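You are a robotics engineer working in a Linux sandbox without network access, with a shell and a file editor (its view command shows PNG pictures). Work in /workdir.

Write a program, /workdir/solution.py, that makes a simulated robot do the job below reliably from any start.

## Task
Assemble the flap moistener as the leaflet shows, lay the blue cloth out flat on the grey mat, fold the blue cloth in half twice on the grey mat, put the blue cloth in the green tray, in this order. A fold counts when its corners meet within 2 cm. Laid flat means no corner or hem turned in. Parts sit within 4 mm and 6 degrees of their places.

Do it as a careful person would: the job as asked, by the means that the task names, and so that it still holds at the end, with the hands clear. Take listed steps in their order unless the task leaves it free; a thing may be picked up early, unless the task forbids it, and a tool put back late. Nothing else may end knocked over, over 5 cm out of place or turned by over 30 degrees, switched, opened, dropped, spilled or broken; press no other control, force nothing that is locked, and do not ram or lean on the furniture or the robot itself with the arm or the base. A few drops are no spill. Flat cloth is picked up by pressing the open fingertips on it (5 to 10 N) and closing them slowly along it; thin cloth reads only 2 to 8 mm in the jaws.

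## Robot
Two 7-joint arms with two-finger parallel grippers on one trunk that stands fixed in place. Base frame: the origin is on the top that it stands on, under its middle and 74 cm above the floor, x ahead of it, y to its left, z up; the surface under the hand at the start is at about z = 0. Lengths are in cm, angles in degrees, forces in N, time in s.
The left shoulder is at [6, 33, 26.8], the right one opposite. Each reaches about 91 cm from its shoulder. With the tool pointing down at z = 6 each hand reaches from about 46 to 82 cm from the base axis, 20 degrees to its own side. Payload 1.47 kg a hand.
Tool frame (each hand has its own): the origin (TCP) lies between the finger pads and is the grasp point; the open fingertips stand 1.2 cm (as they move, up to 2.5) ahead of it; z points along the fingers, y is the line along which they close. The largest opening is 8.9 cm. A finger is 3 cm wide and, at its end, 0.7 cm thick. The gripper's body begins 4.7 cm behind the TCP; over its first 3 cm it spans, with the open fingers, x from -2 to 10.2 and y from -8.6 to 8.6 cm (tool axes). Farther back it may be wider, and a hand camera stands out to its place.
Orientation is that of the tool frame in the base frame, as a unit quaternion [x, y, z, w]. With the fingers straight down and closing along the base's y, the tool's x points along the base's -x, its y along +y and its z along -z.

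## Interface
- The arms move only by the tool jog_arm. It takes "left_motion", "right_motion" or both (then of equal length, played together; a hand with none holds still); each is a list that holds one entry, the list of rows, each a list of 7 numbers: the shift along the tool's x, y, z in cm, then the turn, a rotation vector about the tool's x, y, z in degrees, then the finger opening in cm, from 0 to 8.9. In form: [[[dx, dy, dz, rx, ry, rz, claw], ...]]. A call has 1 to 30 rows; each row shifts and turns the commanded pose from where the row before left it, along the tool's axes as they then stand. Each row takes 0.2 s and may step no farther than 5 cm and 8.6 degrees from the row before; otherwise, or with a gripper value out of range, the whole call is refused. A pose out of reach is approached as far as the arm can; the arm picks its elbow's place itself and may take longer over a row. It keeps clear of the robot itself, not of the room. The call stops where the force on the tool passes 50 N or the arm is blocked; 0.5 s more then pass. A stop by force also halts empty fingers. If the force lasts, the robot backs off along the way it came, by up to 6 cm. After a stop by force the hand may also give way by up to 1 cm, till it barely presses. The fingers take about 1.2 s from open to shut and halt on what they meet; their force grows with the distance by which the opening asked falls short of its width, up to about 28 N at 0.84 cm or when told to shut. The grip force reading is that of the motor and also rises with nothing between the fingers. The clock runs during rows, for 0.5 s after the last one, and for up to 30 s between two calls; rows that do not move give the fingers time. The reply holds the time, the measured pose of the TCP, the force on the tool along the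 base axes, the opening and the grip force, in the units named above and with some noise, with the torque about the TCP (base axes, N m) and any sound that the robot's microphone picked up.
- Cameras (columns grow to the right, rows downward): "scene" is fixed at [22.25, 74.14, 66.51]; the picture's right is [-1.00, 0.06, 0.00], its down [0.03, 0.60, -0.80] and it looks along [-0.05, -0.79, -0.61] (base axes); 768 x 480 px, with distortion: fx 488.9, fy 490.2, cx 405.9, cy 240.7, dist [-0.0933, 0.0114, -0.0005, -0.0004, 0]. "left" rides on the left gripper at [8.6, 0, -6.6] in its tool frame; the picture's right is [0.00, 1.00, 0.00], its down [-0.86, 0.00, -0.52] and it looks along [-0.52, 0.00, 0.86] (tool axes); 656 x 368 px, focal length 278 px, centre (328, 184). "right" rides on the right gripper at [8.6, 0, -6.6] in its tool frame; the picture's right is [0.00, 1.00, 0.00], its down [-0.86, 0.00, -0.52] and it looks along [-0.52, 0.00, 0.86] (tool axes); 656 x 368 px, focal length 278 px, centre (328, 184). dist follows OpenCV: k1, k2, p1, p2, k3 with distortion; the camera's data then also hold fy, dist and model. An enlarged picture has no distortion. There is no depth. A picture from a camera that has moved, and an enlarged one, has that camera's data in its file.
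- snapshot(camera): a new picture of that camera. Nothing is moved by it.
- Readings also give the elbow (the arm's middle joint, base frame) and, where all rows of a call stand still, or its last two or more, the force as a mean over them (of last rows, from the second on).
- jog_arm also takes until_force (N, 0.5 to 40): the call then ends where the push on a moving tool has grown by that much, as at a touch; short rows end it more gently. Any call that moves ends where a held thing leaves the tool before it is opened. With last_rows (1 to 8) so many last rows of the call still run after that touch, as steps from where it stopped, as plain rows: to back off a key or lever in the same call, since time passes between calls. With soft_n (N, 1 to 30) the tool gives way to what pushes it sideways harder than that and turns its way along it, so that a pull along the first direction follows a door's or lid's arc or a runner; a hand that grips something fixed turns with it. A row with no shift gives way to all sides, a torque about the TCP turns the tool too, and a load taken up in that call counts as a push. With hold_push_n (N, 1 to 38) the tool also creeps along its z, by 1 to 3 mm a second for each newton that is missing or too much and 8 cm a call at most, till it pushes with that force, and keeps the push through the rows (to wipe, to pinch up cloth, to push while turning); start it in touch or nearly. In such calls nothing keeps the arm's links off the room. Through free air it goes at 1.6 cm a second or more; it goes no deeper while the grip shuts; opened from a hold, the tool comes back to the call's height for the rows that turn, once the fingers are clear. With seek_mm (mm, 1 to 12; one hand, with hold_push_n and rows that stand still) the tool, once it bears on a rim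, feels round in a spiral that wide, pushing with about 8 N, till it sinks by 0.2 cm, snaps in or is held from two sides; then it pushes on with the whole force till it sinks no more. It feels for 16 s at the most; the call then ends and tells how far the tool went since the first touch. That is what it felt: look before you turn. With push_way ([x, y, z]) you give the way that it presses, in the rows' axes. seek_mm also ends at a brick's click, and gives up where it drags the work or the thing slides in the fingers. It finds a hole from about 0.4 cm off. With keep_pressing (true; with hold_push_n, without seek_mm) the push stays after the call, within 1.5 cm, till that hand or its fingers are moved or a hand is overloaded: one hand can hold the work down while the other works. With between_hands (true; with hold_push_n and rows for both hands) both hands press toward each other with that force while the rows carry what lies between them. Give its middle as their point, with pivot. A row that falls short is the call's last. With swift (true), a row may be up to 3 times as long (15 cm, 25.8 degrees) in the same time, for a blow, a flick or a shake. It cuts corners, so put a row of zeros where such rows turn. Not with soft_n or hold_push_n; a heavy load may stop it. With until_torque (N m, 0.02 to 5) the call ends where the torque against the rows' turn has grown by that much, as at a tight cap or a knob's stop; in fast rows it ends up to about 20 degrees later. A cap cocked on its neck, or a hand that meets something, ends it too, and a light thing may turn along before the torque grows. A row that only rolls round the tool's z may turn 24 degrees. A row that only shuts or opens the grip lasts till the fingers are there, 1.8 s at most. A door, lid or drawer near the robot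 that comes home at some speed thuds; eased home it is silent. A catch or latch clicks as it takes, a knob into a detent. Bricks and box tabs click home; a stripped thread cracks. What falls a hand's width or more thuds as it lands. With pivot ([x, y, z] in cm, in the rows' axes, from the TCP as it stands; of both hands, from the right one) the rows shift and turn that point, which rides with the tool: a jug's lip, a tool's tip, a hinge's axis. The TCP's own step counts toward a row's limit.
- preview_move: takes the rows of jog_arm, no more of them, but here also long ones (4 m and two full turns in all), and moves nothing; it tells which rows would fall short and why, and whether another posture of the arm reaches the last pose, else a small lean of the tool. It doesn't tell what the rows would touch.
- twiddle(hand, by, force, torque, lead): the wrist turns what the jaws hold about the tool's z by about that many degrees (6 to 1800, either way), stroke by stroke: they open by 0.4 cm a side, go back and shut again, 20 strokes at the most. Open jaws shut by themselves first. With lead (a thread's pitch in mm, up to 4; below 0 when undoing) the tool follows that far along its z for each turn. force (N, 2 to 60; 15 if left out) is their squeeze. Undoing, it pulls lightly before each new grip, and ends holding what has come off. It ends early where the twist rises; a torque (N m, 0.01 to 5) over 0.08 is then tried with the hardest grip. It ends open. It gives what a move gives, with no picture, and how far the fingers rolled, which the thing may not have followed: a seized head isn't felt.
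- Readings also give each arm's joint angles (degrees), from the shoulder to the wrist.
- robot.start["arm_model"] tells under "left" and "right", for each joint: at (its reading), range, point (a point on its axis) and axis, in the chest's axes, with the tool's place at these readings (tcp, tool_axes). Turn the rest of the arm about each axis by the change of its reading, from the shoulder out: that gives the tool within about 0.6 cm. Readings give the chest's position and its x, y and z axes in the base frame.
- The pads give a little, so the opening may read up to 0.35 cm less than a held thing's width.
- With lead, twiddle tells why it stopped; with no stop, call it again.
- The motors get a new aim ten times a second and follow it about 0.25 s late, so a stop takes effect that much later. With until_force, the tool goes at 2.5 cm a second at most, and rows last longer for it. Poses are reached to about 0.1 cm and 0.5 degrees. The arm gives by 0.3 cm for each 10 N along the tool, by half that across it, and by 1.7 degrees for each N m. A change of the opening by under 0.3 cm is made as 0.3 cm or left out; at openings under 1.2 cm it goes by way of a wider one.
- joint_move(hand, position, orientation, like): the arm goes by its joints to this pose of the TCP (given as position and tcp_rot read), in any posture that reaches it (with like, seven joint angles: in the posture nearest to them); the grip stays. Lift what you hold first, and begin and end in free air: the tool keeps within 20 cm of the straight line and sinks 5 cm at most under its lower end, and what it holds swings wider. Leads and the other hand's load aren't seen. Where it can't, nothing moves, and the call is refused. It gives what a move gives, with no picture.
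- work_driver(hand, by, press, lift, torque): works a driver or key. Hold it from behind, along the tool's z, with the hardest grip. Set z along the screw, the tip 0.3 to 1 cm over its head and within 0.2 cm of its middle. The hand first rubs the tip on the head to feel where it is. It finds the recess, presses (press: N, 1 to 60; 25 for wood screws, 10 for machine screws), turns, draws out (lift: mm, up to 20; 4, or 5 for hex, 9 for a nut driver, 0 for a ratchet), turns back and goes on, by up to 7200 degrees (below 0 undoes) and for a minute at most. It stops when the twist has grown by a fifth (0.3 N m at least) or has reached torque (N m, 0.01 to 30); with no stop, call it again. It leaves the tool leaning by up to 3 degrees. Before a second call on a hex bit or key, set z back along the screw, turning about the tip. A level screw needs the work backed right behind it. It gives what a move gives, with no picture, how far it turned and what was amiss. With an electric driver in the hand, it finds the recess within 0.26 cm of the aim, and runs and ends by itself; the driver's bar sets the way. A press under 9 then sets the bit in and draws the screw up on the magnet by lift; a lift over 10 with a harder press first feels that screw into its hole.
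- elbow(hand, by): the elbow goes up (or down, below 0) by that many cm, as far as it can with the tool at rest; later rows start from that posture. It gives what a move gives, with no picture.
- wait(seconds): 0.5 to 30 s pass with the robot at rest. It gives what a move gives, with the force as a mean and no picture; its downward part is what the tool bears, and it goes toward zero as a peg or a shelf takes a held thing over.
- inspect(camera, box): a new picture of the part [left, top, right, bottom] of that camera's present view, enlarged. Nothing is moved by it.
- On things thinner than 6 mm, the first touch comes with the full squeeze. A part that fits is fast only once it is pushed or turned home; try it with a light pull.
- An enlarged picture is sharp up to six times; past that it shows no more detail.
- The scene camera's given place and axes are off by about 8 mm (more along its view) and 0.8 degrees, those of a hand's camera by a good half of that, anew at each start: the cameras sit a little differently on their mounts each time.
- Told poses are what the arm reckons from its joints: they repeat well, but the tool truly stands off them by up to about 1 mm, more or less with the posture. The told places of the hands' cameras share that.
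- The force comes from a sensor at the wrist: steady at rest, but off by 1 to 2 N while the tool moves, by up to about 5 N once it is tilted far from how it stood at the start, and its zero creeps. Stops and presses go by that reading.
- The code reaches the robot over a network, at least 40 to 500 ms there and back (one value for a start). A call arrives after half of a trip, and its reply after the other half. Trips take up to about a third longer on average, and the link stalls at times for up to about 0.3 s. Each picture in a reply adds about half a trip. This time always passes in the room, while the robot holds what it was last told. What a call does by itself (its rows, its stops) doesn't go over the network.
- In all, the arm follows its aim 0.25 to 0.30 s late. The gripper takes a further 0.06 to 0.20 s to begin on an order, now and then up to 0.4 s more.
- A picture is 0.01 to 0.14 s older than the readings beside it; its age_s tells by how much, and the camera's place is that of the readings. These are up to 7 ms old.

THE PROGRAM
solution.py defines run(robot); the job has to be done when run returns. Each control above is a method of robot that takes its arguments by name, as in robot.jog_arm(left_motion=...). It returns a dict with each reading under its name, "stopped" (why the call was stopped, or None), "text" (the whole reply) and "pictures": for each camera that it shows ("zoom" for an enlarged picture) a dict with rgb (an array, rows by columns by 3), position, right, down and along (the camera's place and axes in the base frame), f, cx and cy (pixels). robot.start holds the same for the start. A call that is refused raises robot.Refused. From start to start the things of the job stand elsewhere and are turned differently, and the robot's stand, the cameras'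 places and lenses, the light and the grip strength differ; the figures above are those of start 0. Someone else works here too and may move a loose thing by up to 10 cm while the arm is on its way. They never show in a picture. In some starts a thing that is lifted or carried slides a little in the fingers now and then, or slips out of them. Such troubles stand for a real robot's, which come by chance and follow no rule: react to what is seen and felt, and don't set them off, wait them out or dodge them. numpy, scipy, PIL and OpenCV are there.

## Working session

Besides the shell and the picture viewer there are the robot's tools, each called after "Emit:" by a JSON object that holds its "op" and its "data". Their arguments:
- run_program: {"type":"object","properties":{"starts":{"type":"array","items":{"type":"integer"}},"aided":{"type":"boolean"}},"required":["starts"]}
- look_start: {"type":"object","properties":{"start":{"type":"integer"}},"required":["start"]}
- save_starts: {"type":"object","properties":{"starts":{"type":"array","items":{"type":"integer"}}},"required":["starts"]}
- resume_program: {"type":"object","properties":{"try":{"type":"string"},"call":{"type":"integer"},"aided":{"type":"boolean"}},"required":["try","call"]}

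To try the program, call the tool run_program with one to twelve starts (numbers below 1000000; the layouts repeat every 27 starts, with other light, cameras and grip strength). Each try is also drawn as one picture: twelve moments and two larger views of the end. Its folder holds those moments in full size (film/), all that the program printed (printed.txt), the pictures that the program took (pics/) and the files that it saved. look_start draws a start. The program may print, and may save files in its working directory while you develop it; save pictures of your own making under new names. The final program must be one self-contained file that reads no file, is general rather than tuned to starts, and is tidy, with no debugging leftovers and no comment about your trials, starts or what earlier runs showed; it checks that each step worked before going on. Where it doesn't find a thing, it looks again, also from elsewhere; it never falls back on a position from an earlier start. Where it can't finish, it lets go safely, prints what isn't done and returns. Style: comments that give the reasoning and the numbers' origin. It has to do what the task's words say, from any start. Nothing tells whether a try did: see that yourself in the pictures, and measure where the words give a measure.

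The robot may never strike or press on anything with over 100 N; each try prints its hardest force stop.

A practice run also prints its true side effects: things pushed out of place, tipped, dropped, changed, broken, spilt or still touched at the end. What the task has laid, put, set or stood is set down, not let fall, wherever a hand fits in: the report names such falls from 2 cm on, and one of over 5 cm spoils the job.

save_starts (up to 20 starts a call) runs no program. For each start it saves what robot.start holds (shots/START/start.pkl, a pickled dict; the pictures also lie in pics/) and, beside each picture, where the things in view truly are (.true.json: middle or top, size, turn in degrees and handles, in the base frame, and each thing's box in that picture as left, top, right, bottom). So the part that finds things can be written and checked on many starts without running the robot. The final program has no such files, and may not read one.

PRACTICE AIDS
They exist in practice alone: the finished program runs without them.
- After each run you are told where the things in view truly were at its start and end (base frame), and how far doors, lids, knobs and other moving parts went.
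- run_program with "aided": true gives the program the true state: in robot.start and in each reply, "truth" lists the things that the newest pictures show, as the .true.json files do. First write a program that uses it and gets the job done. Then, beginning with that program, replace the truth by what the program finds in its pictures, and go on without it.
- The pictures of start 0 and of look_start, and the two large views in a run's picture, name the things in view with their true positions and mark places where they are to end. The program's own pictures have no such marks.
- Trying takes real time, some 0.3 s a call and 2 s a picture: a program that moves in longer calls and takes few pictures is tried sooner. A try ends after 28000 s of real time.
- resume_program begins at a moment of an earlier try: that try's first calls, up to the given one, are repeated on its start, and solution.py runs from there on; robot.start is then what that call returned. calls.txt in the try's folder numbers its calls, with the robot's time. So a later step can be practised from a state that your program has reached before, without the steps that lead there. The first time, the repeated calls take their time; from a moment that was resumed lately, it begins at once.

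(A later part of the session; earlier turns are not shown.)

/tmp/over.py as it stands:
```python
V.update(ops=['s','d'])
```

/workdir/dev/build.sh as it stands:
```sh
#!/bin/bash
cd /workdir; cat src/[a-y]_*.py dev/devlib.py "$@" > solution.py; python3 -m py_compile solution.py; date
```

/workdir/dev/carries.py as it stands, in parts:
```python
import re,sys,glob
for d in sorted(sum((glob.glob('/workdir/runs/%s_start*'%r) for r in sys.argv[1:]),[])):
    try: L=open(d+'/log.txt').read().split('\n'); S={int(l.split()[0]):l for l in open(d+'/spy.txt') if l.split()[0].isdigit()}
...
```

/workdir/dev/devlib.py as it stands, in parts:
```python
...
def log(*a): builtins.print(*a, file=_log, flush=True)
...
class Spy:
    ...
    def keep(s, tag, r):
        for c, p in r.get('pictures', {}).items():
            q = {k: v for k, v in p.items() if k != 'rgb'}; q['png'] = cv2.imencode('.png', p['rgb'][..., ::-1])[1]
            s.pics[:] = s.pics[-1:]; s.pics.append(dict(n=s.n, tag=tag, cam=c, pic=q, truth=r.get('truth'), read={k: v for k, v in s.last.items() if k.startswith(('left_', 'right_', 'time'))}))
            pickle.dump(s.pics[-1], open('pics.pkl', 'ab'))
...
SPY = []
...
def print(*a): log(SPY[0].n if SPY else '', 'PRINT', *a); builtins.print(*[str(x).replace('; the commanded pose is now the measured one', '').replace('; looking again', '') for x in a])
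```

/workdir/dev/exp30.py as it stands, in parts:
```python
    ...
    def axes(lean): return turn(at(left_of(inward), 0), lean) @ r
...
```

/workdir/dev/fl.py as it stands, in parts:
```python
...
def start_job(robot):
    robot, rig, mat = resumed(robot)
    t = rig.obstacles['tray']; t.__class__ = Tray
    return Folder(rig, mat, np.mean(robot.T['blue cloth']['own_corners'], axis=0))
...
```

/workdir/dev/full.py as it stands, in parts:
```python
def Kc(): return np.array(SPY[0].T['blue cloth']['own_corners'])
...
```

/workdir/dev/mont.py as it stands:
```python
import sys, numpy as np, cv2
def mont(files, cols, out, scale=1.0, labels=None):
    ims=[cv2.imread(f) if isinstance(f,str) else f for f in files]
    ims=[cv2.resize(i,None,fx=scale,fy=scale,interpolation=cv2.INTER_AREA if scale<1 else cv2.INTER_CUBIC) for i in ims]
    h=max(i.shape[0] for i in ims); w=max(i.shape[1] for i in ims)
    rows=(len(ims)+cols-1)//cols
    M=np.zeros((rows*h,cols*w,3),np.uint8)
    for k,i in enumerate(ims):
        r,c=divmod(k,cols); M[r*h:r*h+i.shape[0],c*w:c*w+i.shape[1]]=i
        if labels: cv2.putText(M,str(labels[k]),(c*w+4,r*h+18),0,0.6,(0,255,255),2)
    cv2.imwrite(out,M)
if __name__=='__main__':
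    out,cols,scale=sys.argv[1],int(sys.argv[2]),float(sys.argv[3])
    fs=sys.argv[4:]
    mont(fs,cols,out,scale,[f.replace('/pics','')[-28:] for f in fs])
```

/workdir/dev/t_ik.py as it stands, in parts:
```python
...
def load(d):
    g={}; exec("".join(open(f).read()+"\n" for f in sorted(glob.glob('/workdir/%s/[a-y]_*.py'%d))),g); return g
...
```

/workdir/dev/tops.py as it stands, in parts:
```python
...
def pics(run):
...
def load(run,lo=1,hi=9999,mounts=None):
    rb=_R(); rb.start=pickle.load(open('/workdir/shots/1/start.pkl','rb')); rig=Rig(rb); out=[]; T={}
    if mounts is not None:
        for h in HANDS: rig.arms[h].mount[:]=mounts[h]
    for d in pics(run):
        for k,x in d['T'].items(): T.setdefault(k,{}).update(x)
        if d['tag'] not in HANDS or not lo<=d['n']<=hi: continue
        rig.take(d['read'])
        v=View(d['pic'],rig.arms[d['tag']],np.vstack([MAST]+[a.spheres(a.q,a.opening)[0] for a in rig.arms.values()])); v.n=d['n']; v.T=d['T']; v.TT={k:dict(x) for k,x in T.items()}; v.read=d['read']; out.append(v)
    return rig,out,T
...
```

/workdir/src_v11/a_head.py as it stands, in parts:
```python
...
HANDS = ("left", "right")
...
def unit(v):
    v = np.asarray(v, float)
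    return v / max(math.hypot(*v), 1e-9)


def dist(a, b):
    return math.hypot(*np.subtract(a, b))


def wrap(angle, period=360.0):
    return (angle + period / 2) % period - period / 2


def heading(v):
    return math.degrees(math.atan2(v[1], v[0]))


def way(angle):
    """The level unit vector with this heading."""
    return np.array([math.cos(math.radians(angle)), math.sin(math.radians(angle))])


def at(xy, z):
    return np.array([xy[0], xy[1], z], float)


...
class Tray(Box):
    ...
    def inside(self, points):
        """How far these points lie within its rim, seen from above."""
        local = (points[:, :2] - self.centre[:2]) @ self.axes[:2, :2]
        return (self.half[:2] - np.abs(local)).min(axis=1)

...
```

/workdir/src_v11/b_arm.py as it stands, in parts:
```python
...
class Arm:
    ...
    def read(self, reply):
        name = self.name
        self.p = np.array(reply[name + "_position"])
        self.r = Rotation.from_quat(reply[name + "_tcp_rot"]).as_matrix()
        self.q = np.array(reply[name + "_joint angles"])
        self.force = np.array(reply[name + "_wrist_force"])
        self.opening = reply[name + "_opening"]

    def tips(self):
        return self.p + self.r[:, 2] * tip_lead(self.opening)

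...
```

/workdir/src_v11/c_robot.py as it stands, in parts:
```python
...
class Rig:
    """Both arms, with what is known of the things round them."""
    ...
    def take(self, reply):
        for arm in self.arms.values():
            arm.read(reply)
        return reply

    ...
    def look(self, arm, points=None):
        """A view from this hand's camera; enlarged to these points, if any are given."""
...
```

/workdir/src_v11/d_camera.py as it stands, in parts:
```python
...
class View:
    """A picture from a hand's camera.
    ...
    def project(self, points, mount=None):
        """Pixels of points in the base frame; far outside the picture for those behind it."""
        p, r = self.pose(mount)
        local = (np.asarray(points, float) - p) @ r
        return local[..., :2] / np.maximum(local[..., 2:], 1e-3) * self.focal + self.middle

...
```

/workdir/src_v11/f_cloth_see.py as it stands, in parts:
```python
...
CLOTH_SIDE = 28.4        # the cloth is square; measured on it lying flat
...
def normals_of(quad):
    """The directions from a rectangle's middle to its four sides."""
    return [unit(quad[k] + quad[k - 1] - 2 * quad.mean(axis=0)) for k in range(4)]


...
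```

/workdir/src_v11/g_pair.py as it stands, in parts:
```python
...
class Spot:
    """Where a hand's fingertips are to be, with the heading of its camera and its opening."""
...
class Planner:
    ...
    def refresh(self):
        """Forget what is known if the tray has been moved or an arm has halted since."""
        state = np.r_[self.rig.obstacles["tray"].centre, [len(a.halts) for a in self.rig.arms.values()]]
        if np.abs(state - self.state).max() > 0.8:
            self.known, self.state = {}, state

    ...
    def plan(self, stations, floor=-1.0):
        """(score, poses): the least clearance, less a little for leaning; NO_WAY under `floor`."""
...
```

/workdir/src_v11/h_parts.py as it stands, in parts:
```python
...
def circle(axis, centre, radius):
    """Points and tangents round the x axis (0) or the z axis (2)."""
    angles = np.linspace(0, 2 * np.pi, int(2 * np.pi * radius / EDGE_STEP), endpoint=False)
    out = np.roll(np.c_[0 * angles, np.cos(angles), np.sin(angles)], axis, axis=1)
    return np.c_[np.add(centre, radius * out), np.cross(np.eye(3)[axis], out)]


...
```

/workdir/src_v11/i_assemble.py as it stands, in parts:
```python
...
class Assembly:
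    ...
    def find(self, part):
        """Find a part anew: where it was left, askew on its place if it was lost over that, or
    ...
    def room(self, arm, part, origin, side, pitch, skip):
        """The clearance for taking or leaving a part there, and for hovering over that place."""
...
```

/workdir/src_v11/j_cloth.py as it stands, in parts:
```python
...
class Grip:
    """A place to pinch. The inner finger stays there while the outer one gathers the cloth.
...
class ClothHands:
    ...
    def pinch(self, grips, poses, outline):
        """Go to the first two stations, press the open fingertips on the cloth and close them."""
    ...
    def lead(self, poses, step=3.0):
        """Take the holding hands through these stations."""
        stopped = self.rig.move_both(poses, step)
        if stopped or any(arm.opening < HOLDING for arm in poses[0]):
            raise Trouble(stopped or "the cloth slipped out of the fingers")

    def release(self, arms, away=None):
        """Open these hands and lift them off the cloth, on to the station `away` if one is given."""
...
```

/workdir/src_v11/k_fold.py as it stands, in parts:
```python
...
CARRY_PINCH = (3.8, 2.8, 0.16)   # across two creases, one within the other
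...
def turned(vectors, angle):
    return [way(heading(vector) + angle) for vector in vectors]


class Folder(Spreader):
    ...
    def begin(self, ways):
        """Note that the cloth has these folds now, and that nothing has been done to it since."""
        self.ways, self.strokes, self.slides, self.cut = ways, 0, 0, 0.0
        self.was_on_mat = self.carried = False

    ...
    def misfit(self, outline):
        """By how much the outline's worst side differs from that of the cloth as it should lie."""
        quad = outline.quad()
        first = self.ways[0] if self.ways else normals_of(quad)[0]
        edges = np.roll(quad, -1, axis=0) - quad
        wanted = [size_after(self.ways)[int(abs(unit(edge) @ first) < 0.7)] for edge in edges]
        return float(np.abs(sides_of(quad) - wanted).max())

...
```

View /workdir/view/a.png

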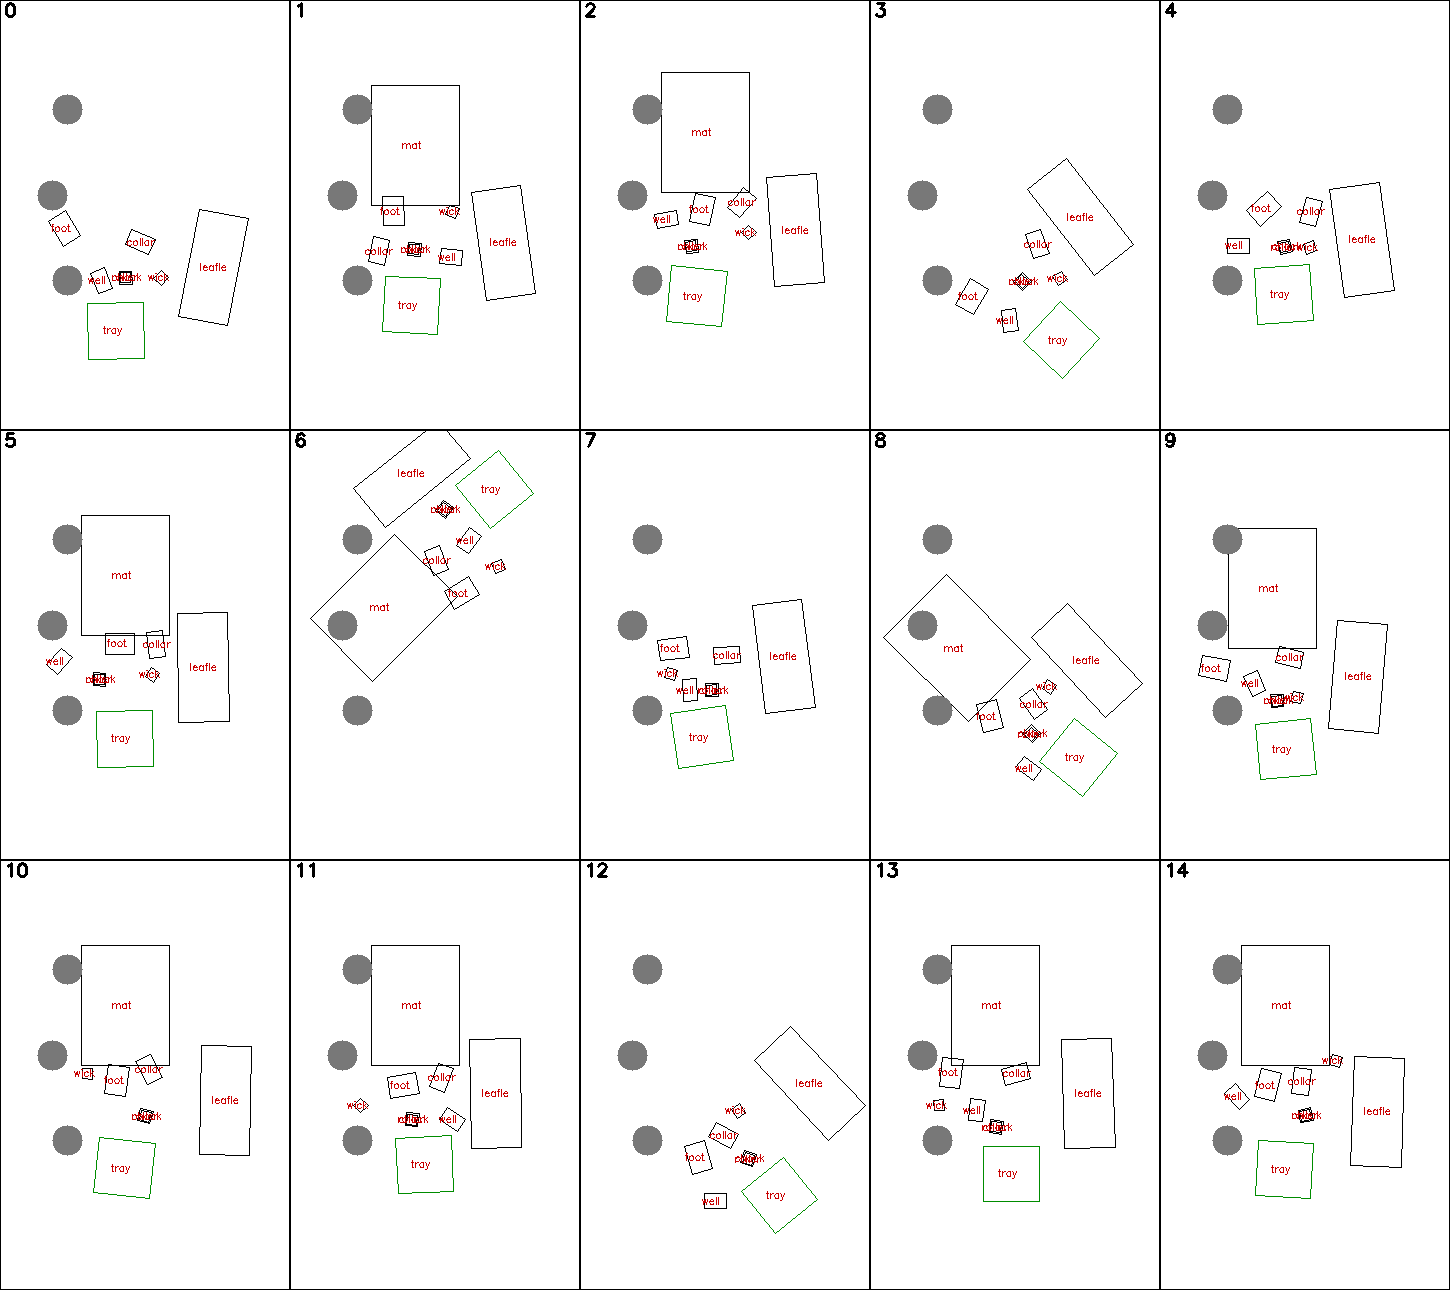

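```bash
cd /workdir/dev; cat exp35.py; cat go.sh last.sh; cat mkstate.py | head -50; grep -n "def draw_out" -A62 ../src/i_assemble.py
```

```text
V = dict(p=(3.5, 2.5), layers=1, push=8, kind='crease', off=-0.3, lay=True, creep=0.0)
K0 = []
def offs(job, tag):
    job.rig.robot.snapshot(camera='scene'); k = Kc(); D = np.linalg.norm(k[:, None] - k[None], axis=2); X = np.linalg.norm(k[:, None, :2] - k[None, :, :2], axis=2)
    if not K0: K0.append(k)
    w = np.array(job.ways or V['w']); ref = K0[0][:, :2].mean(0) if dist(K0[0].mean(0), k.mean(0)) < 6 else k[:, :2].mean(0)
    log('  @@', tag, 'D %.1f xy %.1f' % (D.max(), X.max()), *['(%.1f %.1f z%.1f)' % (*(w @ (c[:2] - ref)), c[2]) for c in k])
def last(tag): keep(cv2.imdecode(SPY[0].pics[-1]['pic']['png'], 1)[..., ::-1], tag)
def peek(job, tag):
    o = job.look(22, 0.7 + 0.4 * job.carried); job.ways = [max(normals_of(o.quad()), key=lambda n: n @ old) for old in job.ways]
    last(tag); offs(job, tag); log('    misfit %.1f inside %.1f' % (job.misfit(o), job.rig.obstacles['tray'].inside(o.quad()).min())); return o
def plan_c(self, quad, ways, floor):
    best, tray = (floor, None, None, None), self.rig.obstacles["tray"]
    if V['kind'] == 'crease':
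        crease = quad[np.argsort(quad @ ways[1])[:2]].mean(axis=0)
        grip = Grip(crease + V['off'] * ways[0], ways[1], V['p'], V['layers']); full = CLOTH_SIDE / 2; turn0 = 0
    else:
        corner = min(quad, key=lambda c: c @ sum(ways)); grip = Grip(corner, unit(sum(ways)), V['p'], V['layers']); full = CLOTH_SIDE / 2 ** 0.5; turn0 = 45
    hang, ahead = full - grip.depth, full / 2 - grip.depth
    rim = ahead + tray.half[0] * (1.3 if turn0 else 1)
    for arm, side in itertools.product(self.arms, grip.sides):
        lifting = [*grip.spots(side), Spot(grip.xy + grip.inward, 5, side), Spot(grip.xy + grip.inward * hang * 0.6, hang + 4, side)]
        most, lift = self.planner.plan([{arm: spot} for spot in lifting], best[0] + 0.05)
        for onward in map(way, heading(tray.axes[:, 0]) + np.arange(turn0, 360, 90)) if lift else ():
            end = tray.centre[:2] + onward * ahead
            swing = wrap(heading(onward) - heading(-grip.inward))
            laying = [Spot(end - onward * back, z, side + swing) for back, z in (
                (rim + 5, hang + 7), (rim + 4, hang + 1), (rim - 2, hang - 1), (hang - 2.4, 7), (5.3, 4.5), (2.3, 3.5), (0, 1.0))]
            edge = np.array([at(end - onward * (rim + 4) + left_of(onward) * s, 2) for s in (-7, 0, 7)])
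            score, lay = self.planner.plan([{arm: spot} for spot in laying], best[0] + 0.05)
            score = min(score, most) - abs(swing) / 400 + min(self.rig.free(edge) - 1, 0) / 2
            if lay is not None and score > best[0]: best = (score, lift + lay, {arm: grip}, onward)
    return best
def carry_c(self, outline, poses, grips, onward):
    (arm, grip), ways = next(iter(grips.items())), self.ways; V['w'] = ways; rig = self.rig
    self.planner.approach(poses[:4]); p, r, claw = poses[1][arm]
    rig.move(arm, p + 2.5 * UP, r, claw); self.touch(arm, p); offs(self, 'touch z %.2f F %s T %s' % (arm.tips()[2], arm.force, arm.torque if hasattr(arm, 'torque') else ''))
    rig.look(arm); last('touch')
    path = grip.closing(arm.aim_p, arm.aim_r, arm.claw); n = len(path)
    path = [(p + at(grip.inward, 0) * V['creep'] * i / n, r, c) for i, (p, r, c) in enumerate(path)]
    kw = dict(hold_push_n=V['push'])
    if V.get('sink'):
        kw = {}; path = [(p - UP * V['sink'], r, c) for p, r, c in path]; path = path[:1] * 2 + path
    if V.get('split'):
        for part in (path[:n // 3], path[n // 3:2 * n // 3], path[2 * n // 3:]):
            rig.jog({arm: part}, **kw); rig.look(arm); last('%.2f' % arm.opening); offs(self, 'gap %.2f z %.2f F %s' % (arm.opening, arm.tips()[2], arm.force))
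    else:
        rig.jog({arm: path}, **kw)
        rig.look(arm); last('shut %.2f' % arm.opening); offs(self, 'shut %.2f z %.2f' % (arm.opening, arm.tips()[2]))
    self.begin([])
    self.lead(poses[2:3], 2.0); rig.look(arm); last('lift %.2f' % arm.opening); offs(self, 'lift %.2f' % arm.opening)
    self.lead(poses[3:4], 2.0); offs(self, 'hang %.2f' % arm.opening)
    if not V['lay']: raise SystemExit
    hanging = np.array([(x, 0, z, 2.0) for x in (-6, 0, 6) for z in (6, 13)])
    rig.travel(arm, *poses[4][arm], load=[hanging])
    self.centre = rig.obstacles["tray"].centre[:2]
    self.lead(poses[5:], 1.5); self.release([arm])
    self.begin(turned(ways, heading(onward) - heading(-grip.inward)))
    self.was_on_mat = self.carried = True
def run(robot):
    job = start_job(robot); job.planner.refresh(); log(V); job.centre = np.array(SPY[0].T['blue cloth']['centre'][:2]); job.ways = V.get('ways', [way(0), way(90)])
    o = peek(job, 'start'); job.was_on_mat = True
    s, *plan = plan_c(job, o.quad(), job.ways, -2.5); carry_c(job, o, *plan)
    o = peek(job, 'tray')
#!/bin/bash
# go.sh exp.py 'overrides'
cd /workdir; echo -e "$2" > /tmp/over.py; dev/build.sh dev/clothlog.py dev/state.py dev/fl.py dev/$1 /tmp/over.py dev/tail.py
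#!/bin/bash
cd /workdir; for R in $(ls runs | tail -${1:-1}); do echo "== $R"; grep -v "look truth\|release\|look area" runs/$R/log.txt | sed -e 's/ \[\[.*//' -e 's/\[ */[/g' -e 's/  */ /g' | cut -c1-200; done; cp runs/$R/peek.png view/a.png; date
# mkstate.py RUN... : embed what a resumed run needs (arm model, mounts, mat, obstacles) in dev/state.py
import sys,os,pickle,base64,json,glob,numpy as np
D=[]
for name in sys.argv[1:]:
    run='/workdir/runs/'+name; s=int(run.split('start')[1])
    st=pickle.load(open(f'/workdir/shots/{s if s<29 else s%27}/start.pkl','rb'))
    extra={k:st[k] for k in ('arm_model','chest position')}
    extra['pictures']={h:dict(f=st['pictures'][h]['f'],rgb=np.zeros((368,656,0),np.uint8)) for h in('left','right')}
    T={}
    for f in glob.glob(f'/workdir/shots/{s if s<29 else s%27}/**/*.true.json',recursive=True):
        d=json.load(open(f)); d=d if isinstance(d,list) else d.get('things',d)
        for x in d: T.setdefault(x['name'],{}).update(x)
    room=pickle.load(open(run+'/room.pkl','rb')) if os.path.exists(run+'/room.pkl') else None
    D.append(dict(start=s,extra=extra,mounts=pickle.load(open(run+'/mounts.pkl','rb')),mat=pickle.load(open(run+'/mat.pkl','rb'))[0],T=T,room=room,scene=st['pictures']['scene']['position']))
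open('state.py','w').write('import base64\nSTATES = pickle.loads(base64.b64decode(%r))\nSTATE = {}\n'%base64.b64encode(pickle.dumps(D))+'''
def resumed(robot):
    robot = Spy(robot); now = robot.wait(seconds=0.5); eye = robot.snapshot(camera='scene')['pictures']['scene']['position']
    STATE.update(min(STATES, key=lambda s: dist(s['scene'], eye)))
    robot.start = {**now, **STATE['extra']}; rig = Rig(robot)
    for h, a in rig.arms.items(): a.mount[:] = STATE['mounts'][h]; a.claw = 0 if a.opening < 1.2 else min(a.opening, 8.9)
    pickle.dump(STATE['mounts'], open('mounts.pkl', 'wb')); pickle.dump((STATE['mat'], ''), open('mat.pkl', 'wb'))
    if STATE['room']:
        for n, (c, d) in STATE['room'].items(): o = globals()[c].__new__(globals()[c]); o.__dict__.update(d); d = o.__dict__; d.setdefault('radius', np.inf if c == 'Wall' else np.linalg.norm(d.get('half', 0))); 'xy' in d and d.setdefault('centre', at(d['xy'], 0)); rig.obstacles[n] = o
    else: truth_obstacles(rig, STATE['T'])
    pickle.dump({n: (type(o).__name__, o.__dict__) for n, o in rig.obstacles.items()}, open('room.pkl', 'wb'))
    return robot, rig, STATE['mat']
''')
208:    def draw_out(self, part, now):
209-        """Slide a part that is hemmed in to where a hand has more room than `now`, if there is any."""
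210-        lying, ends = part.p, []
211-        for bearing, length in itertools.product(range(0, 360, 30), (4, 8)):
212-            end = lying[:2] + length * way(bearing)
213-            if self.lane(part, end) > 0.8:
214-                part.p = at(end, lying[2])
215-                room = self.best_way(part, self.takings(part), self.seat_of(part), self.bearer(part).yaw)[0]
216-                ends.append((min(room, 1.5) - length / 20, end))
217-                part.p = lying
218-        return any(room > now + 0.7 and self.slide(part, end)
219-                   for room, end in sorted(ends, key=lambda end: -end[0])[:4])
220-
221-    def lane(self, part, end):
222-        """The least gap to other things that a part has at the end and midway of a slide."""
223-        rim = part.outline[::3, :3] @ part.r.T * (1, 1, 0) + UP * 0.9
224-        points = np.vstack([rim + at(part.p[:2] + (end - part.p[:2]) * s, 0) for s in (0.5, 1)])
225-        return self.rig.free(points, [part.name])
226-
227-    def slide(self, part, end, offset=np.zeros(2)):
228-        """Draw a part to `end` with the shut fingertips pressed on it, this far off its middle.
229-
230-        False if no hand can. Between the well's high walls the fingers have to stand upright.
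231-        """
232-        rig, walled = self.rig, dist(part.p[:2], self.well.p[:2]) < 2.5
233-        start = at(part.p[:2] + offset, part.p[2] + part.floor)
234-        shift, high = at(end - part.p[:2] + unit(offset) * 0.3, 0), UP * (8 if walled else 4)
235-        along = heading(offset) if offset.any() else (self.well if walled else part).yaw
236-        skip, options = [other.name for other in self.parts if dist(other.p, part.p) < 4], []
237-        sides, leans = range(90, 450, 180 if offset.any() else 90), LEANS[:1] if walled else LEANS
238-        for arm, side, (lean, toward) in itertools.product(rig.arms.values(), sides, leans):
239-            p, r, _ = tip_pose(start, along + side, 0, lean * way(toward))
240-            other = rig.fixed_bulk(rig.other(arm))
241-            room = min(rig.best_posture(arm, p + step, r, 0, skip, other)[0] for step in (0 * UP, high, shift))
242-            options.append((min(room, 2) - lean / 30 - (side % 180 == 0) / 3, arm, p, r))
243-        room, arm, p, r = max(options, key=lambda option: option[0])
244-        if room < -1:
245-            return False
246-        rig.travel(arm, p + high, r, 0, skip)
247-        rig.move(arm, p + (5.5 if walled else 1.2) * UP)
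248-        rig.move(arm, p - 0.5 * UP, step=0.25, until_force=2.5)
249-        if arm.p[2] - p[2] < 0.95:
250-            rig.move(arm, arm.aim_p + shift, step=0.4, hold_push_n=3)
251-            part.p = at(end, part.p[2])
252-        rig.move(arm, arm.aim_p + at(unit(offset) * -0.4, 0.4))
253-        rig.move(arm, arm.aim_p + high + 2 * UP, step=1.5)
254-        self.note()
255-        return True
256-
257-    # ---- taking and placing ----
258-
259-    def take(self, part):
260-        """Pick a part up; returns the arm and its pitch."""
261-        rig = self.rig
262-        for _ in range(4):
263-            room, arm, side, pitch = self.best_way(part, self.takings(part), self.seat_of(part),
264-                                                   self.bearer(part).yaw)
265-            if room < -0.7 and part.p[2] < 0.5 and part is not self.roller and self.draw_out(part, room):
266-                self.find(part)
267-                continue
268-            if room < -1.5:
269-                raise Trouble(f"no hand can take the {part.name} to its place")
270-            p, r = grasp_pose(part, part.p, side, pitch)
```

```bash
cd /workdir/dev; cat fl.py | head -40; python3 - <<'EOF'
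import pickle,glob,numpy as np
np.set_printoptions(precision=1,suppress=True)
for r in ['074_start17']+['096_start%d'%s for s in (2,3,4,6,8,12,13,18,20,22,25,26)]:
    R=pickle.load(open('/workdir/runs/%s/room.pkl'%r,'rb')); m=pickle.load(open('/workdir/runs/%s/mat.pkl'%r,'rb'))[0]
    a=np.radians(m[2]); T=np.array([[np.cos(a),-np.sin(a)],[np.sin(a),np.cos(a)]])
    loc=lambda c:(np.array(c[:2])-m[:2])@T
    print(r,m,'tray',loc(R['tray'][1]['centre']),'foot',R['foot'][1]['centre'][:2],loc(R['foot'][1]['centre']),'base',loc((6,-33)),loc((6,33)),'leaf',loc(R['leaflet'][1]['centre']),len(R))
print(R.keys())
EOF
grep -n "cloth" ../src/i_assemble.py; grep -n "def find_tray" -A28 ../src/*.py | cut -d- -f3- 
```

```text
def K(): return np.array(SPY[0].T['blue cloth']['own_corners'])
def report(tag, folds):
    k = K(); D = np.linalg.norm(k[:, None] - k[None], axis=2); X = np.linalg.norm(k[:, None, :2] - k[None, :, :2], axis=2)
    if folds == 2: log('  ##', tag, 'D %.1f xy %.1f' % (D.max(), X.max()), k.tolist())
    else:
        ps = min((((0, 1), (2, 3)), ((0, 3), (1, 2))), key=lambda ps: D[ps[0]] + D[ps[1]]); log('  ##', tag, 'D', *['%.1f (xy %.1f)' % (D[p], X[p]) for p in ps], k.tolist())
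def start_job(robot):
    robot, rig, mat = resumed(robot)
    t = rig.obstacles['tray']; t.__class__ = Tray
    return Folder(rig, mat, np.mean(robot.T['blue cloth']['own_corners'], axis=0))
PEEKS = []
def keep(im, tag):
    im = cv2.resize((255 * (im[..., ::-1] / 255.) ** 0.6).astype(np.uint8), (384, 240), interpolation=cv2.INTER_AREA); cv2.putText(im, tag, (4, 18), 0, 0.6, (0, 255, 255), 2)
    PEEKS.append(im); n = 4; rows = [np.hstack((PEEKS + [im * 0] * n)[i:i + n]) for i in range(0, len(PEEKS), n)]; cv2.imwrite('peek.png', np.vstack(rows))
Kc = K
074_start17 [28.2 14.  90. ] tray [-63.4   1.2] foot [ 10.6 -11.4] [-25.5  17.5] base [-47.   22.1] [19.  22.2] leaf [-36.1 -32.1] 10
096_start2 [28.3 24.  89.9] tray [-63.3   3.5] foot [27.2 -5.6] [-29.6   1. ] base [-57.   22.2] [ 9.  22.3] leaf [-37.6 -34.6] 10
096_start3 [ 13.6  -8.9 135. ] tray [-61.8   5.1] foot [ 22.5 -45.1] [-31.9  19.2] base [-11.7  22.4] [ 35.  -24.3] leaf [-33.  -33.5] 10
096_start4 [23.3 24.  90. ] tray [-62.6  -4.2] foot [20.  -5.3] [-29.4   3.2] base [-57.   17.3] [ 9.  17.3] leaf [-41.2 -34.1] 10
096_start6 [15.9  6.6 45.1] tray [62.9  2.3] foot [54.3 13.7] [ 32.1 -22.2] base [-35. -21.] [11.7 25.6] leaf [44.6 28.7] 10
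096_start8 [ 13.5  -9.  135. ] tray [-63.1  -3.2] foot [ 28.6 -43.4] [-35.   13.6] base [-11.7  22.2] [ 35.  -24.4] leaf [-38.3 -31.5] 10
096_start12 [ 13.6  -9.  135. ] tray [-62.8   2. ] foot [ 27.4 -44.8] [-35.   15.5] base [-11.5  22.3] [ 35.1 -24.4] leaf [-39.7 -36.9] 10
096_start13 [28.3 19.  90. ] tray [-65.5  -6. ] foot [11.2 -6.8] [-25.9  17.1] base [-52.1  22.3] [13.9 22.3] leaf [-33.8 -35.3] 10
096_start18 [ 13.5  -9.  135.1] tray [-62.7  -0.4] foot [ 23.7 -43.9] [-31.8  17.5] base [-11.6  22.3] [ 35.  -24.5] leaf [-40.7 -31.7] 10
096_start20 [28.2 24.1 89.9] tray [-62.6  -3.7] foot [16.2 -2.2] [-26.3  11.9] base [-57.1  22.1] [ 8.9 22.2] leaf [-39.7 -31. ] 10
096_start22 [ 13.6  -8.9 135. ] tray [-61.3  -5.1] foot [ 20.  -47.7] [-31.9  22.9] base [-11.6  22.4] [ 35.  -24.3] leaf [-43.1 -31.9] 10
096_start25 [ 13.6  -8.9 134.9] tray [-62.2  -1.5] foot [ 23.9 -44. ] [-32.1  17.4] base [-11.7  22.3] [ 35.  -24.3] leaf [-36.  -34.7] 10
096_start26 [28.2 19.1 90. ] tray [-63.6   1.4] foot [18.5 -9.4] [-28.5   9.7] base [-52.1  22.2] [13.9 22.2] leaf [-40.6 -36.1] 10
dict_keys(['wall', 'leaflet', 'shirts', 'tray', 'chock', 'foot', 'well', 'wick', 'roller', 'collar'])
170:        """Slide the foot a little if the hands cannot work at it, or if it is in the cloth's way."""
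181:        # The flat cloth may need the end of the mat that is farthest from the mast.
../src/e_room.py:153:def find_tray(rig, views):
    """Note the tray as these views show it, or else as new ones do, and return it."""
    for _ in range(4):
        tray = patch(views, greenness, 0.12, 1.1, 120, Tray) if views else None
        if tray is not None:
            rig.obstacles["tray"] = tray
            if np.abs(2 * tray.half[:2] - TRAY_SIDE - 1).max() < 2:
                return tray
        if "tray" not in rig.obstacles:
            break
        views = views + [rig.look_down(rig.obstacles["tray"].corners()[::2], 46,
                                       not_from=views[-1].pose()[0] if views else None)]
    raise Trouble("the tray is not to be seen")


def survey_pose(arm, pitch, spin):
    """A pose high over the top and in front of the mast, where nothing can stand."""
    r = hand_down(-15, pitch) @ turn(UP, -spin)
    p = np.array([30.0, 16.0, 66.0]) + 24.7 * r[:, 2]
    mirror = np.diag([1, -arm.mirror, 1])
    return mirror @ p, mirror @ r @ mirror, FULL_OPEN


def survey(rig):
    """Look all round, calibrate the cameras and note the room. Returns the mat and the views."""
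    arms, views = list(rig.arms.values()), []
    rig.move_both([{arm: (at(arm.p, max(arm.p[2], 37)), arm.r, FULL_OPEN) for arm in arms}], 4.5)
    homes = {arm: arm.posture(*survey_pose(arm, 12, 0)[:2]) for arm in arms}
    for arm in sorted(arms, key=lambda a: -gap(rig.bulk(a, homes[a]), rig.bulk(rig.other(a)))):
```

```bash
cd /workdir/dev; cat > exp36.py <<'EOF'
V = dict(p=CARRY_PINCH, kind='crease', off=-0.3, h0=2.0, h1=5.5, lean=0, end=1.0, ops=[])
K0 = []
def offs(job, tag):
    job.rig.robot.snapshot(camera='scene'); k = Kc(); D = np.linalg.norm(k[:, None] - k[None], axis=2); X = np.linalg.norm(k[:, None, :2] - k[None, :, :2], axis=2)
    w = np.array(V['w']); ref = k[:, :2].mean(0)
    log('  @@', tag, 'D %.1f xy %.1f' % (D.max(), X.max()), *['(%.1f %.1f z%.1f)' % (*(w @ (c[:2] - ref)), c[2]) for c in k])
def last(tag): keep(cv2.imdecode(SPY[0].pics[-1]['pic']['png'], 1)[..., ::-1], tag)
def scene(job, tag):
    offs(job, tag); k = Kc().mean(0); v = SPY[0].pics[-1]['pic']
def side_look(job, arm, tag):
    p = job.rig.robot.snapshot(camera='scene')['pictures']['scene']; d = arm.tips() + (0, 4, 0) - p['position']
    u, v = p['cx'] + p['f'] * (d @ p['right']) / (d @ p['along']), p['cy'] + p['f'] * (d @ p['down']) / (d @ p['along'])
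    job.rig.robot.inspect(camera='scene', box=[int(u - 72), int(v - 45), int(u + 72), int(v + 45)]); last(tag)
def peek(job, tag):
    o = job.look(22, 0.7 + 0.4 * job.carried); job.ways = V['w'] = [max(normals_of(o.quad()), key=lambda n: n @ old) for old in job.ways]
    last(tag); offs(job, tag); log('    misfit %.1f inside %.1f' % (job.misfit(o), job.rig.obstacles['tray'].inside(o.quad()).min())); return o
def drag(self, outline):
    quad, ways, rig = outline.quad(), self.ways, self.rig; tray = rig.obstacles['tray']; arm = rig.arms['right']
    if V['kind'] == 'crease':
        grip = Grip(quad[np.argsort(quad @ ways[1])[:2]].mean(axis=0) + V['off'] * ways[0], ways[1], V['p']); full, t0 = CLOTH_SIDE / 2, 0
    elif V['kind'] == 'crease1':
        grip = Grip(quad[np.argsort(quad @ ways[0])[:2]].mean(axis=0) + V['off'] * ways[1], ways[0], V['p']); full, t0 = CLOTH_SIDE / 2, 0
    else:
        grip = Grip(min(quad, key=lambda c: c @ sum(ways)), unit(sum(ways)), V['p']); full, t0 = CLOTH_SIDE / 2 ** .5, 45
    onward = max(map(way, heading(tray.axes[:, 0]) + np.arange(t0, 360, 90)), key=lambda w: w @ way(-95))
    ahead = full / 2 - grip.depth; end = tray.centre[:2] + onward * ahead; rim = ahead + tray.half[0] * (1.3 if t0 else 1)
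    h0, h1 = V['h0'], V['h1']; gate = end - onward * (rim + 9); go = unit(gate - grip.xy)
    best = (-9, None)
    for side in grip.sides:
        sw = lambda w: side + wrap(heading(w) - heading(-grip.inward))
        lean = lambda w: w * V['lean']
        spots = [*grip.spots(side), Spot(grip.xy, 1.5, side), Spot(grip.xy + (gate - grip.xy) * 0.3, h0, sw(go), 0, lean(go)), Spot(gate - go * 6, h0, sw(go), 0, lean(go)),
                 Spot(gate + onward * 2, h1, sw(onward), 0, lean(onward)), Spot(end - onward * (rim - 1), h1, sw(onward), 0, lean(onward)),
                 Spot(end - onward * (rim - 6), 3.5, sw(onward), 0, lean(onward)), Spot(end - onward * 3, 2.0, sw(onward), 0, lean(onward)), Spot(end, V['end'], sw(onward), 0, lean(onward))]
        best = max(best, self.planner.plan([{arm: s} for s in spots], -3), key=lambda b: b[0])
    poses = best[1]; log('score', best[0])
    self.pinch({arm: grip}, poses, outline); offs(self, 'shut %.2f' % arm.opening)
    self.lead(poses[2:5], 2.0); V['w'] = turned(ways, heading(go) - heading(-grip.inward)); offs(self, 'gate %.2f' % arm.opening); side_look(self, arm, 'gate')
    self.lead(poses[5:7], 1.5); side_look(self, arm, 'rim'); offs(self, 'rim')
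    self.lead(poses[7:], 1.5); V['w'] = turned(ways, heading(onward) - heading(-grip.inward)); offs(self, 'down')
    self.release([arm]); self.centre = tray.centre[:2]
    self.begin(V['w']); self.was_on_mat = self.carried = True
def run(robot):
    job = start_job(robot); job.planner.refresh(); log(V); job.centre = np.array(SPY[0].T['blue cloth']['centre'][:2]); job.ways = V.get('ways', [way(0), way(90)])
    o = peek(job, 'start'); job.was_on_mat = True
    drag(job, o); o = peek(job, 'tray')
EOF
./go.sh exp36.py ''
```

```text
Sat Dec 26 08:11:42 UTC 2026
```

Emit:
{"op": "resume_program", "data": {"try": "084_start17", "call": 249, "aided": true}}

```text
start 17: the program ran to its end; ended at 550 s after 27 calls; force stops 0; side effects: none; picture: runs/097_start17/film.png
truly, at the start (base frame, cm): moistener foot middle [10.7, -11.5, 0.8], turned -59.0 degrees; blue well middle [28.2, -19.4, 2.6], turned -13.0 degrees; felt wick middle [41.9, -30.9, 0.9], turned -46.0 degrees; white roller middle [28.2, -30.2, 2.2], turned 11.0 degrees; steel collar middle [39.4, -18.7, 0.6], turned -66.0 degrees; blue cloth middle [27.2, 13.6, 2.4], its own corners [[25.1, 16.6, 0.1], [24.3, 3.1, 0.2], [23.0, 14.8, 4.7], [25.2, 24.0, 0.1]], 21% lying open; moistener leaflet middle [60.9, -22.1, 13.3], turned -101.0 degrees; green tray middle [27.2, -48.7, 1.1], turned -82.0 degrees; roller chock middle [28.3, -30.2, 0.6], turned -79.0 degrees
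truly, at the end (base frame, cm): moistener foot middle [10.7, -11.5, 0.8], turned -59.0 degrees; blue well middle [10.7, -11.5, 3.6], turned -59.0 degrees; white roller middle [10.6, -11.4, 5.2], turned 31.0 degrees; steel collar middle [10.6, -11.5, 6.0], turned -59.0 degrees; blue cloth middle [26.8, -48.1, 0.9], its own corners [[31.9, -40.2, 0.5], [32.3, -40.1, 0.6], [32.0, -39.7, 1.4], [31.7, -41.7, 2.0]], 26% lying open; grey mat top [28.3, 14.0, 0.0], turned -90.0 degrees; green tray top [27.2, -48.7, 0.4], turned -82.0 degrees; yellow t-shirt middle [28.8, 49.4, 5.2], its own corners (two of the hem, then the upper outer ends) [[38.5, 52.5, 4.9], [38.2, 46.0, 5.5], [31.6, 43.8, 5.0], [31.0, 55.0, 5.0]], the middle of its top edge [38.7, 49.5, 4.7], 28% lying open; folded yellow t-shirt middle [30.6, 48.8, 3.0], turned -89.0 degrees; green tray middle [27.2, -48.7, 1.1], turned -82.0 degrees; folded yellow t-shirt middle [30.1, 49.2, 1.0], turned -91.0 degrees; roller chock middle [28.3, -30.2, 0.6], turned -79.0 degrees
```

```bash
cd /workdir/dev; ./last.sh 1
```

```text
== 097_start17
{'p': (3.8, 2.8, 0.16), 'kind': 'crease', 'off': -0.3, 'h0': 2.0, 'h1': 5.5, 'lean': 0, 'end': 1.0, 'ops': []}
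 @@ start D 1.7 xy 1.3 (-0.2 -0.2 z0.1) (0.3 0.0 z0.1) (0.4 0.5 z0.7) (-0.5 -0.4 z1.5)
 misfit 0.7 inside -59.0
score 1.615
11 pinch r 0.35 
 @@ shut 0.35 D 1.9 xy 1.6 (-0.2 -0.1 z0.1) (0.3 0.2 z0.1) (0.3 0.7 z0.8) (-0.4 -0.7 z1.6)
 @@ gate 0.33 D 2.1 xy 1.8 (-0.2 0.0 z0.1) (0.3 0.3 z0.1) (0.3 0.7 z0.9) (-0.5 -1.0 z1.6)
 @@ rim D 2.2 xy 1.8 (-0.2 0.0 z0.8) (0.1 0.4 z1.1) (-0.2 0.7 z1.9) (0.2 -1.1 z2.7)
 @@ down D 2.3 xy 2.1 (0.0 0.3 z0.5) (0.4 0.3 z0.7) (0.2 0.7 z1.5) (-0.6 -1.3 z2.0)
 @@ tray D 2.2 xy 2.0 (-0.0 0.2 z0.5) (0.4 0.2 z0.6) (0.1 0.7 z1.4) (-0.5 -1.2 z2.0)
 misfit 1.0 inside 3.1
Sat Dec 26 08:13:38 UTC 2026
```

View /workdir/view/a.png

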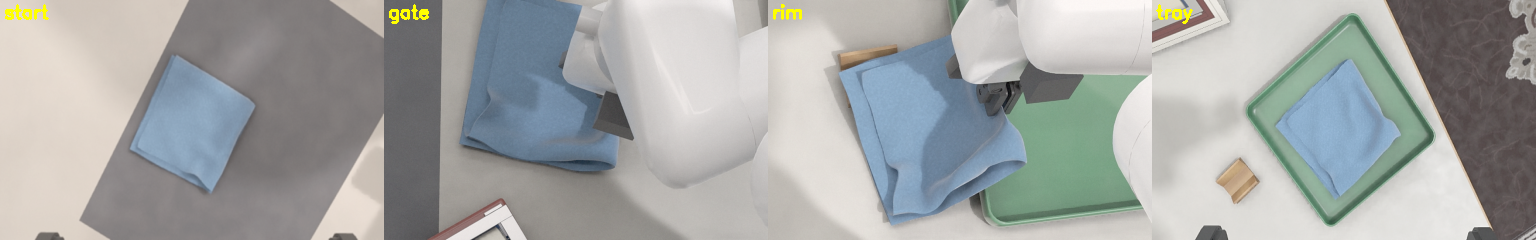

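```bash
cd /workdir/dev; python3 - <<'EOF'
import re
for s in (2,4,6,8,12,13,18,20,22,25,26):
    L=open('/workdir/runs/096_start%d/log.txt'%s).read().split('\n')
    for i,l in enumerate(L):
        if re.match(r'\d+ left_behind',l) and 'take_up' in L[i+1]:
            b=next(x for x in L[i::-1] if '## folds' in x); bn=next(x for x in L[i::-1] if ' look area' in x).split()[0]
            nx=[x for x in L[i+1:i+14]]
            a=next((x for x in nx if '## folds 2' in x),''); at=next((x for x in nx if 'look truth' in x),''); f=next((x for x in nx if re.match(r'\d+ (fold|PRINT)',x)),'')
            print(s,bn,b[b.find('misfit'):],'|',re.sub(' +',' ',l[l.find('z'):]),L[i+1],'|',re.sub(r'array|[()]| +',' ',f)[:70],'|',at.split()[0] if at else '',a[a.find('misfit'):])
EOF
```

```text
2 335 misfit 0.6 D 2.1 (xy 0.6) 1.3 (xy 1.0) | z [2.1 6. 5.3 0.1]  346 take_up 0.20 0.32  | 350 fold toward 89 lean [  [ 31., -28.] ,   [-0., -0.] ]  | 353 misfit 1.6 D 4.3 xy 3.5
2 652 misfit 0.6 D 0.6 (xy 0.6) 0.9 (xy 0.8) | z [0.5 5.2 6.7 0.3]  663 take_up 0.48 0.32  | 667 fold toward 89 lean [  [ 32., -28.] ,   [-0., -0.] ]  | 672 misfit 0.4 D 2.8 xy 2.7
4 270 misfit 0.5 D 1.9 (xy 1.1) 1.2 (xy 0.3) | z [0.1 5.4 7.7 1.6]  283 take_up 0.48 0.32  | 287 fold toward -90 lean [  [33., 4.] ,   [ 5., -40.] ]  | 290 misfit 1.2 D 2.5 xy 2.4
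6 259 misfit 0.5 D 1.2 (xy 1.1) 1.5 (xy 0.5) | z [0.1 7.7 5.3 0.4]  269 take_up 0.21 0.23  | 270 PRINT cloth: the left arm cannot reach its aim; looking again | 283 misfit 17.1 D 28.5 xy 28.5
8 446 misfit 1.0 D 3.0 (xy 2.8) 1.6 (xy 1.6) | z [0.1 1.2 7.2 0.2]  456 take_up 0.24 0.24  | 460 fold toward 135 lean [  [ 33., -17.] ,   [23., 24.] ]  | 463 misfit 1.3 D 20.0 xy 20.0
12 290 misfit 0.6 D 6.0 (xy 6.0) 0.8 (xy 0.7) | z [0.4 0.1 5.4 5.9]  300 take_up 0.24 0.27  | 304 fold toward 138 lean [  [ 32., -17.] ,   [24., 23.] ]  | 307 misfit 1.3 D 7.5 xy 7.4
12 478 misfit 1.1 D 2.1 (xy 2.0) 0.8 (xy 0.6) | z [0.6 6. 7.8 1.1]  492 take_up 0.21 0.27  | 496 fold toward 138 lean [  [ 32., -17.] ,   [16., 15.] ]  | 499 misfit 1.9 D 3.0 xy 3.0
12 692 misfit 0.7 D 0.3 (xy 0.3) 1.8 (xy 0.9) | z [0.8 5.9 7.4 1. ]  703 take_up 0.15 0.33  | 707 fold toward 136 lean [  [ 32., -17.] ,   [23., 23.] ]  | 710 misfit 0.3 D 2.7 xy 2.3
13 247 misfit 0.4 D 0.3 (xy 0.3) 0.5 (xy 0.2) | z [0.4 5.5 5.3 0.1]  259 take_up 0.16 0.32  | 263 fold toward -92 lean [  [32., 17.] ,   [ 23., -23.] ]  | 267 misfit 2.8 D 2.3 xy 2.2
13 423 misfit 1.1 D 0.4 (xy 0.4) 1.4 (xy 1.3) | z [0.2 7.1 6.1 0.1]  436 take_up 0.23 0.23  | 440 fold toward 89 lean [  [ 24., -23.] ,   [12., 4.] ]  | 443 misfit 0.3 D 2.7 xy 2.6
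13 650 misfit 1.1 D 0.9 (xy 0.9) 0.9 (xy 0.7) | z [5.9 0.8 1.4 6. ]  663 take_up 0.36 0.16  | 667 fold toward 91 lean [  [ 24., -23.] ,   [12., 4.] ]  | 671 misfit 1.5 D 1.8 xy 1.6
18 541 misfit 0.4 D 1.0 (xy 0.4) 0.9 (xy 0.6) | z [1. 8.4 6.4 0.1]  551 take_up 0.23 0.29  | 555 fold toward 136 lean [  [ 31., -29.] ,   [18., -1.] ]  | 558 misfit 3.3 D 2.8 xy 2.8
22 323 misfit 0.4 D 2.4 (xy 2.4) 0.5 (xy 0.3) | z [0.1 0.1 5.2 7.4]  333 take_up 0.16 0.55  | 337 fold toward -136 lean [  [ 12., -18.] ,   [ 4., 40.] ]  | 341 misfit 0.5 D 3.4 xy 3.0
22 504 misfit 1.1 D 2.1 (xy 2.0) 2.6 (xy 2.6) | z [0.1 0.7 6. 1.1]  515 take_up 0.28 0.23  | 516 PRINT cloth: the left arm cannot reach its aim; looking again | 539 misfit 15.0 D 28.9 xy 28.9
25 635 misfit 0.4 D 2.4 (xy 2.4) 0.7 (xy 0.7) | z [5.5 0.1 0.9 0.8]  645 take_up 0.15 0.29  | 646 PRINT cloth: stopped in row 7  left hand : the arm was blocked  fo | 664 misfit 11.5 D 18.4 xy 18.4
26 240 misfit 0.5 D 1.9 (xy 1.9) 2.9 (xy 1.5) | z [5. 0.1 0.1 2.6]  252 take_up 0.20 0.29  | 256 fold toward -92 lean [  [31., 28.] ,   [ 8., -8.] ]  | 259 misfit 0.6 D 14.2 xy 14.1
26 460 misfit 0.4 D 0.9 (xy 0.9) 2.0 (xy 1.9) | z [0.1 0.9 6.5 0.2]  470 take_up 0.20 0.20  | 474 fold toward -87 lean [  [33., 16.] ,   [ 23., -24.] ]  | 480 misfit 1.9 D 18.3 xy 18.3
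26 600 misfit 0.5 D 0.9 (xy 0.9) 0.8 (xy 0.5) | z [5.9 5.8 1.2 0.7]  610 take_up 0.20 0.32  | 614 fold toward -91 lean [  [32., 17.] ,   [40., -4.] ]  | 617 misfit 0.9 D 1.3 xy 1.2
```

```bash
cd /workdir/dev; cat > lb.py <<'EOF'
from tops import *
import re
rb=type('R',(),{})(); rb.start=pickle.load(open('/workdir/shots/1/start.pkl','rb')); rig=Rig(rb); ims=[];lab=[]
for run in sorted(sum((glob.glob('/workdir/runs/%s_start*'%r) for r in sys.argv[1:]),[])):
    ns=[int(l.split()[0]) for l in open(run+'/log.txt') if re.match(r'\d+ left_behind',l)]
    if not ns: continue
    M=pickle.load(open(run+'/mounts.pkl','rb')); T=None
    for d in pics(run):
        for t in d['truth'] or []:
            if t['name']=='blue cloth': T=t
        h=d['tag']
        if h in HANDS and d['n'] in ns:
            rig.take(d['read']); rig.arms[h].mount[:]=M[h]; v=View(d['pic'],rig.arms[h],[])
            im=np.ascontiguousarray((255*(v.rgb[...,::-1]/255.)**0.6).astype(np.uint8)); P=lambda k:v.project(np.array(k)).astype(int).tolist()
            for i,k in enumerate(T['own_corners']):
                if dist(k[:2],rig.arms[h].p[:2])<12: cv2.circle(im,P(k),5,(0,0,255),2); cv2.putText(im,'%.1f'%k[2],(P(k)[0]+5,P(k)[1]),0,0.7,(0,255,255),2)
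            ims.append(np.ascontiguousarray(im[110:,150:506])); lab.append('%s %d'%(run.split('start')[1],d['n']))
mont(ims,5,'/workdir/view/a.png',0.8,lab)
EOF
python3 lb.py 096
```

```text
Traceback (most recent call last):
  File "/workdir/dev/lb.py", line 4, in <module>
    for run in sorted(sum((glob.glob('/workdir/runs/%s_start*'%r) for r in sys.argv[1:]),[])):
                      ~~~^^^^^^^^^^^^^^^^^^^^^^^^^^^^^^^^^^^^^^^^^^^^^^^^^^^^^^^^^^^^^^^^^^^
  File "/workdir/dev/lb.py", line 4, in <genexpr>
    for run in sorted(sum((glob.glob('/workdir/runs/%s_start*'%r) for r in sys.argv[1:]),[])):
                           ^^^^
NameError: name 'glob' is not defined. Did you forget to import 'glob'?
```

View /workdir/view/a.png

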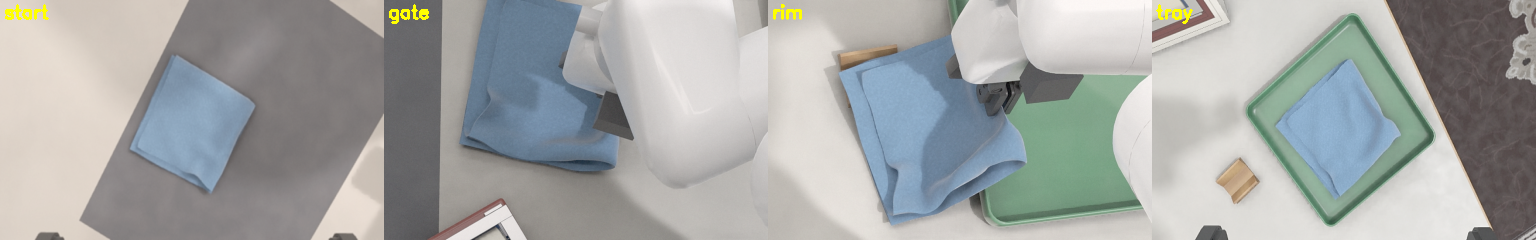

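```bash
cd /workdir/dev; sed -i 's/^import re/import re,glob/' lb.py; python3 lb.py 096
```

```text
(no output)
```

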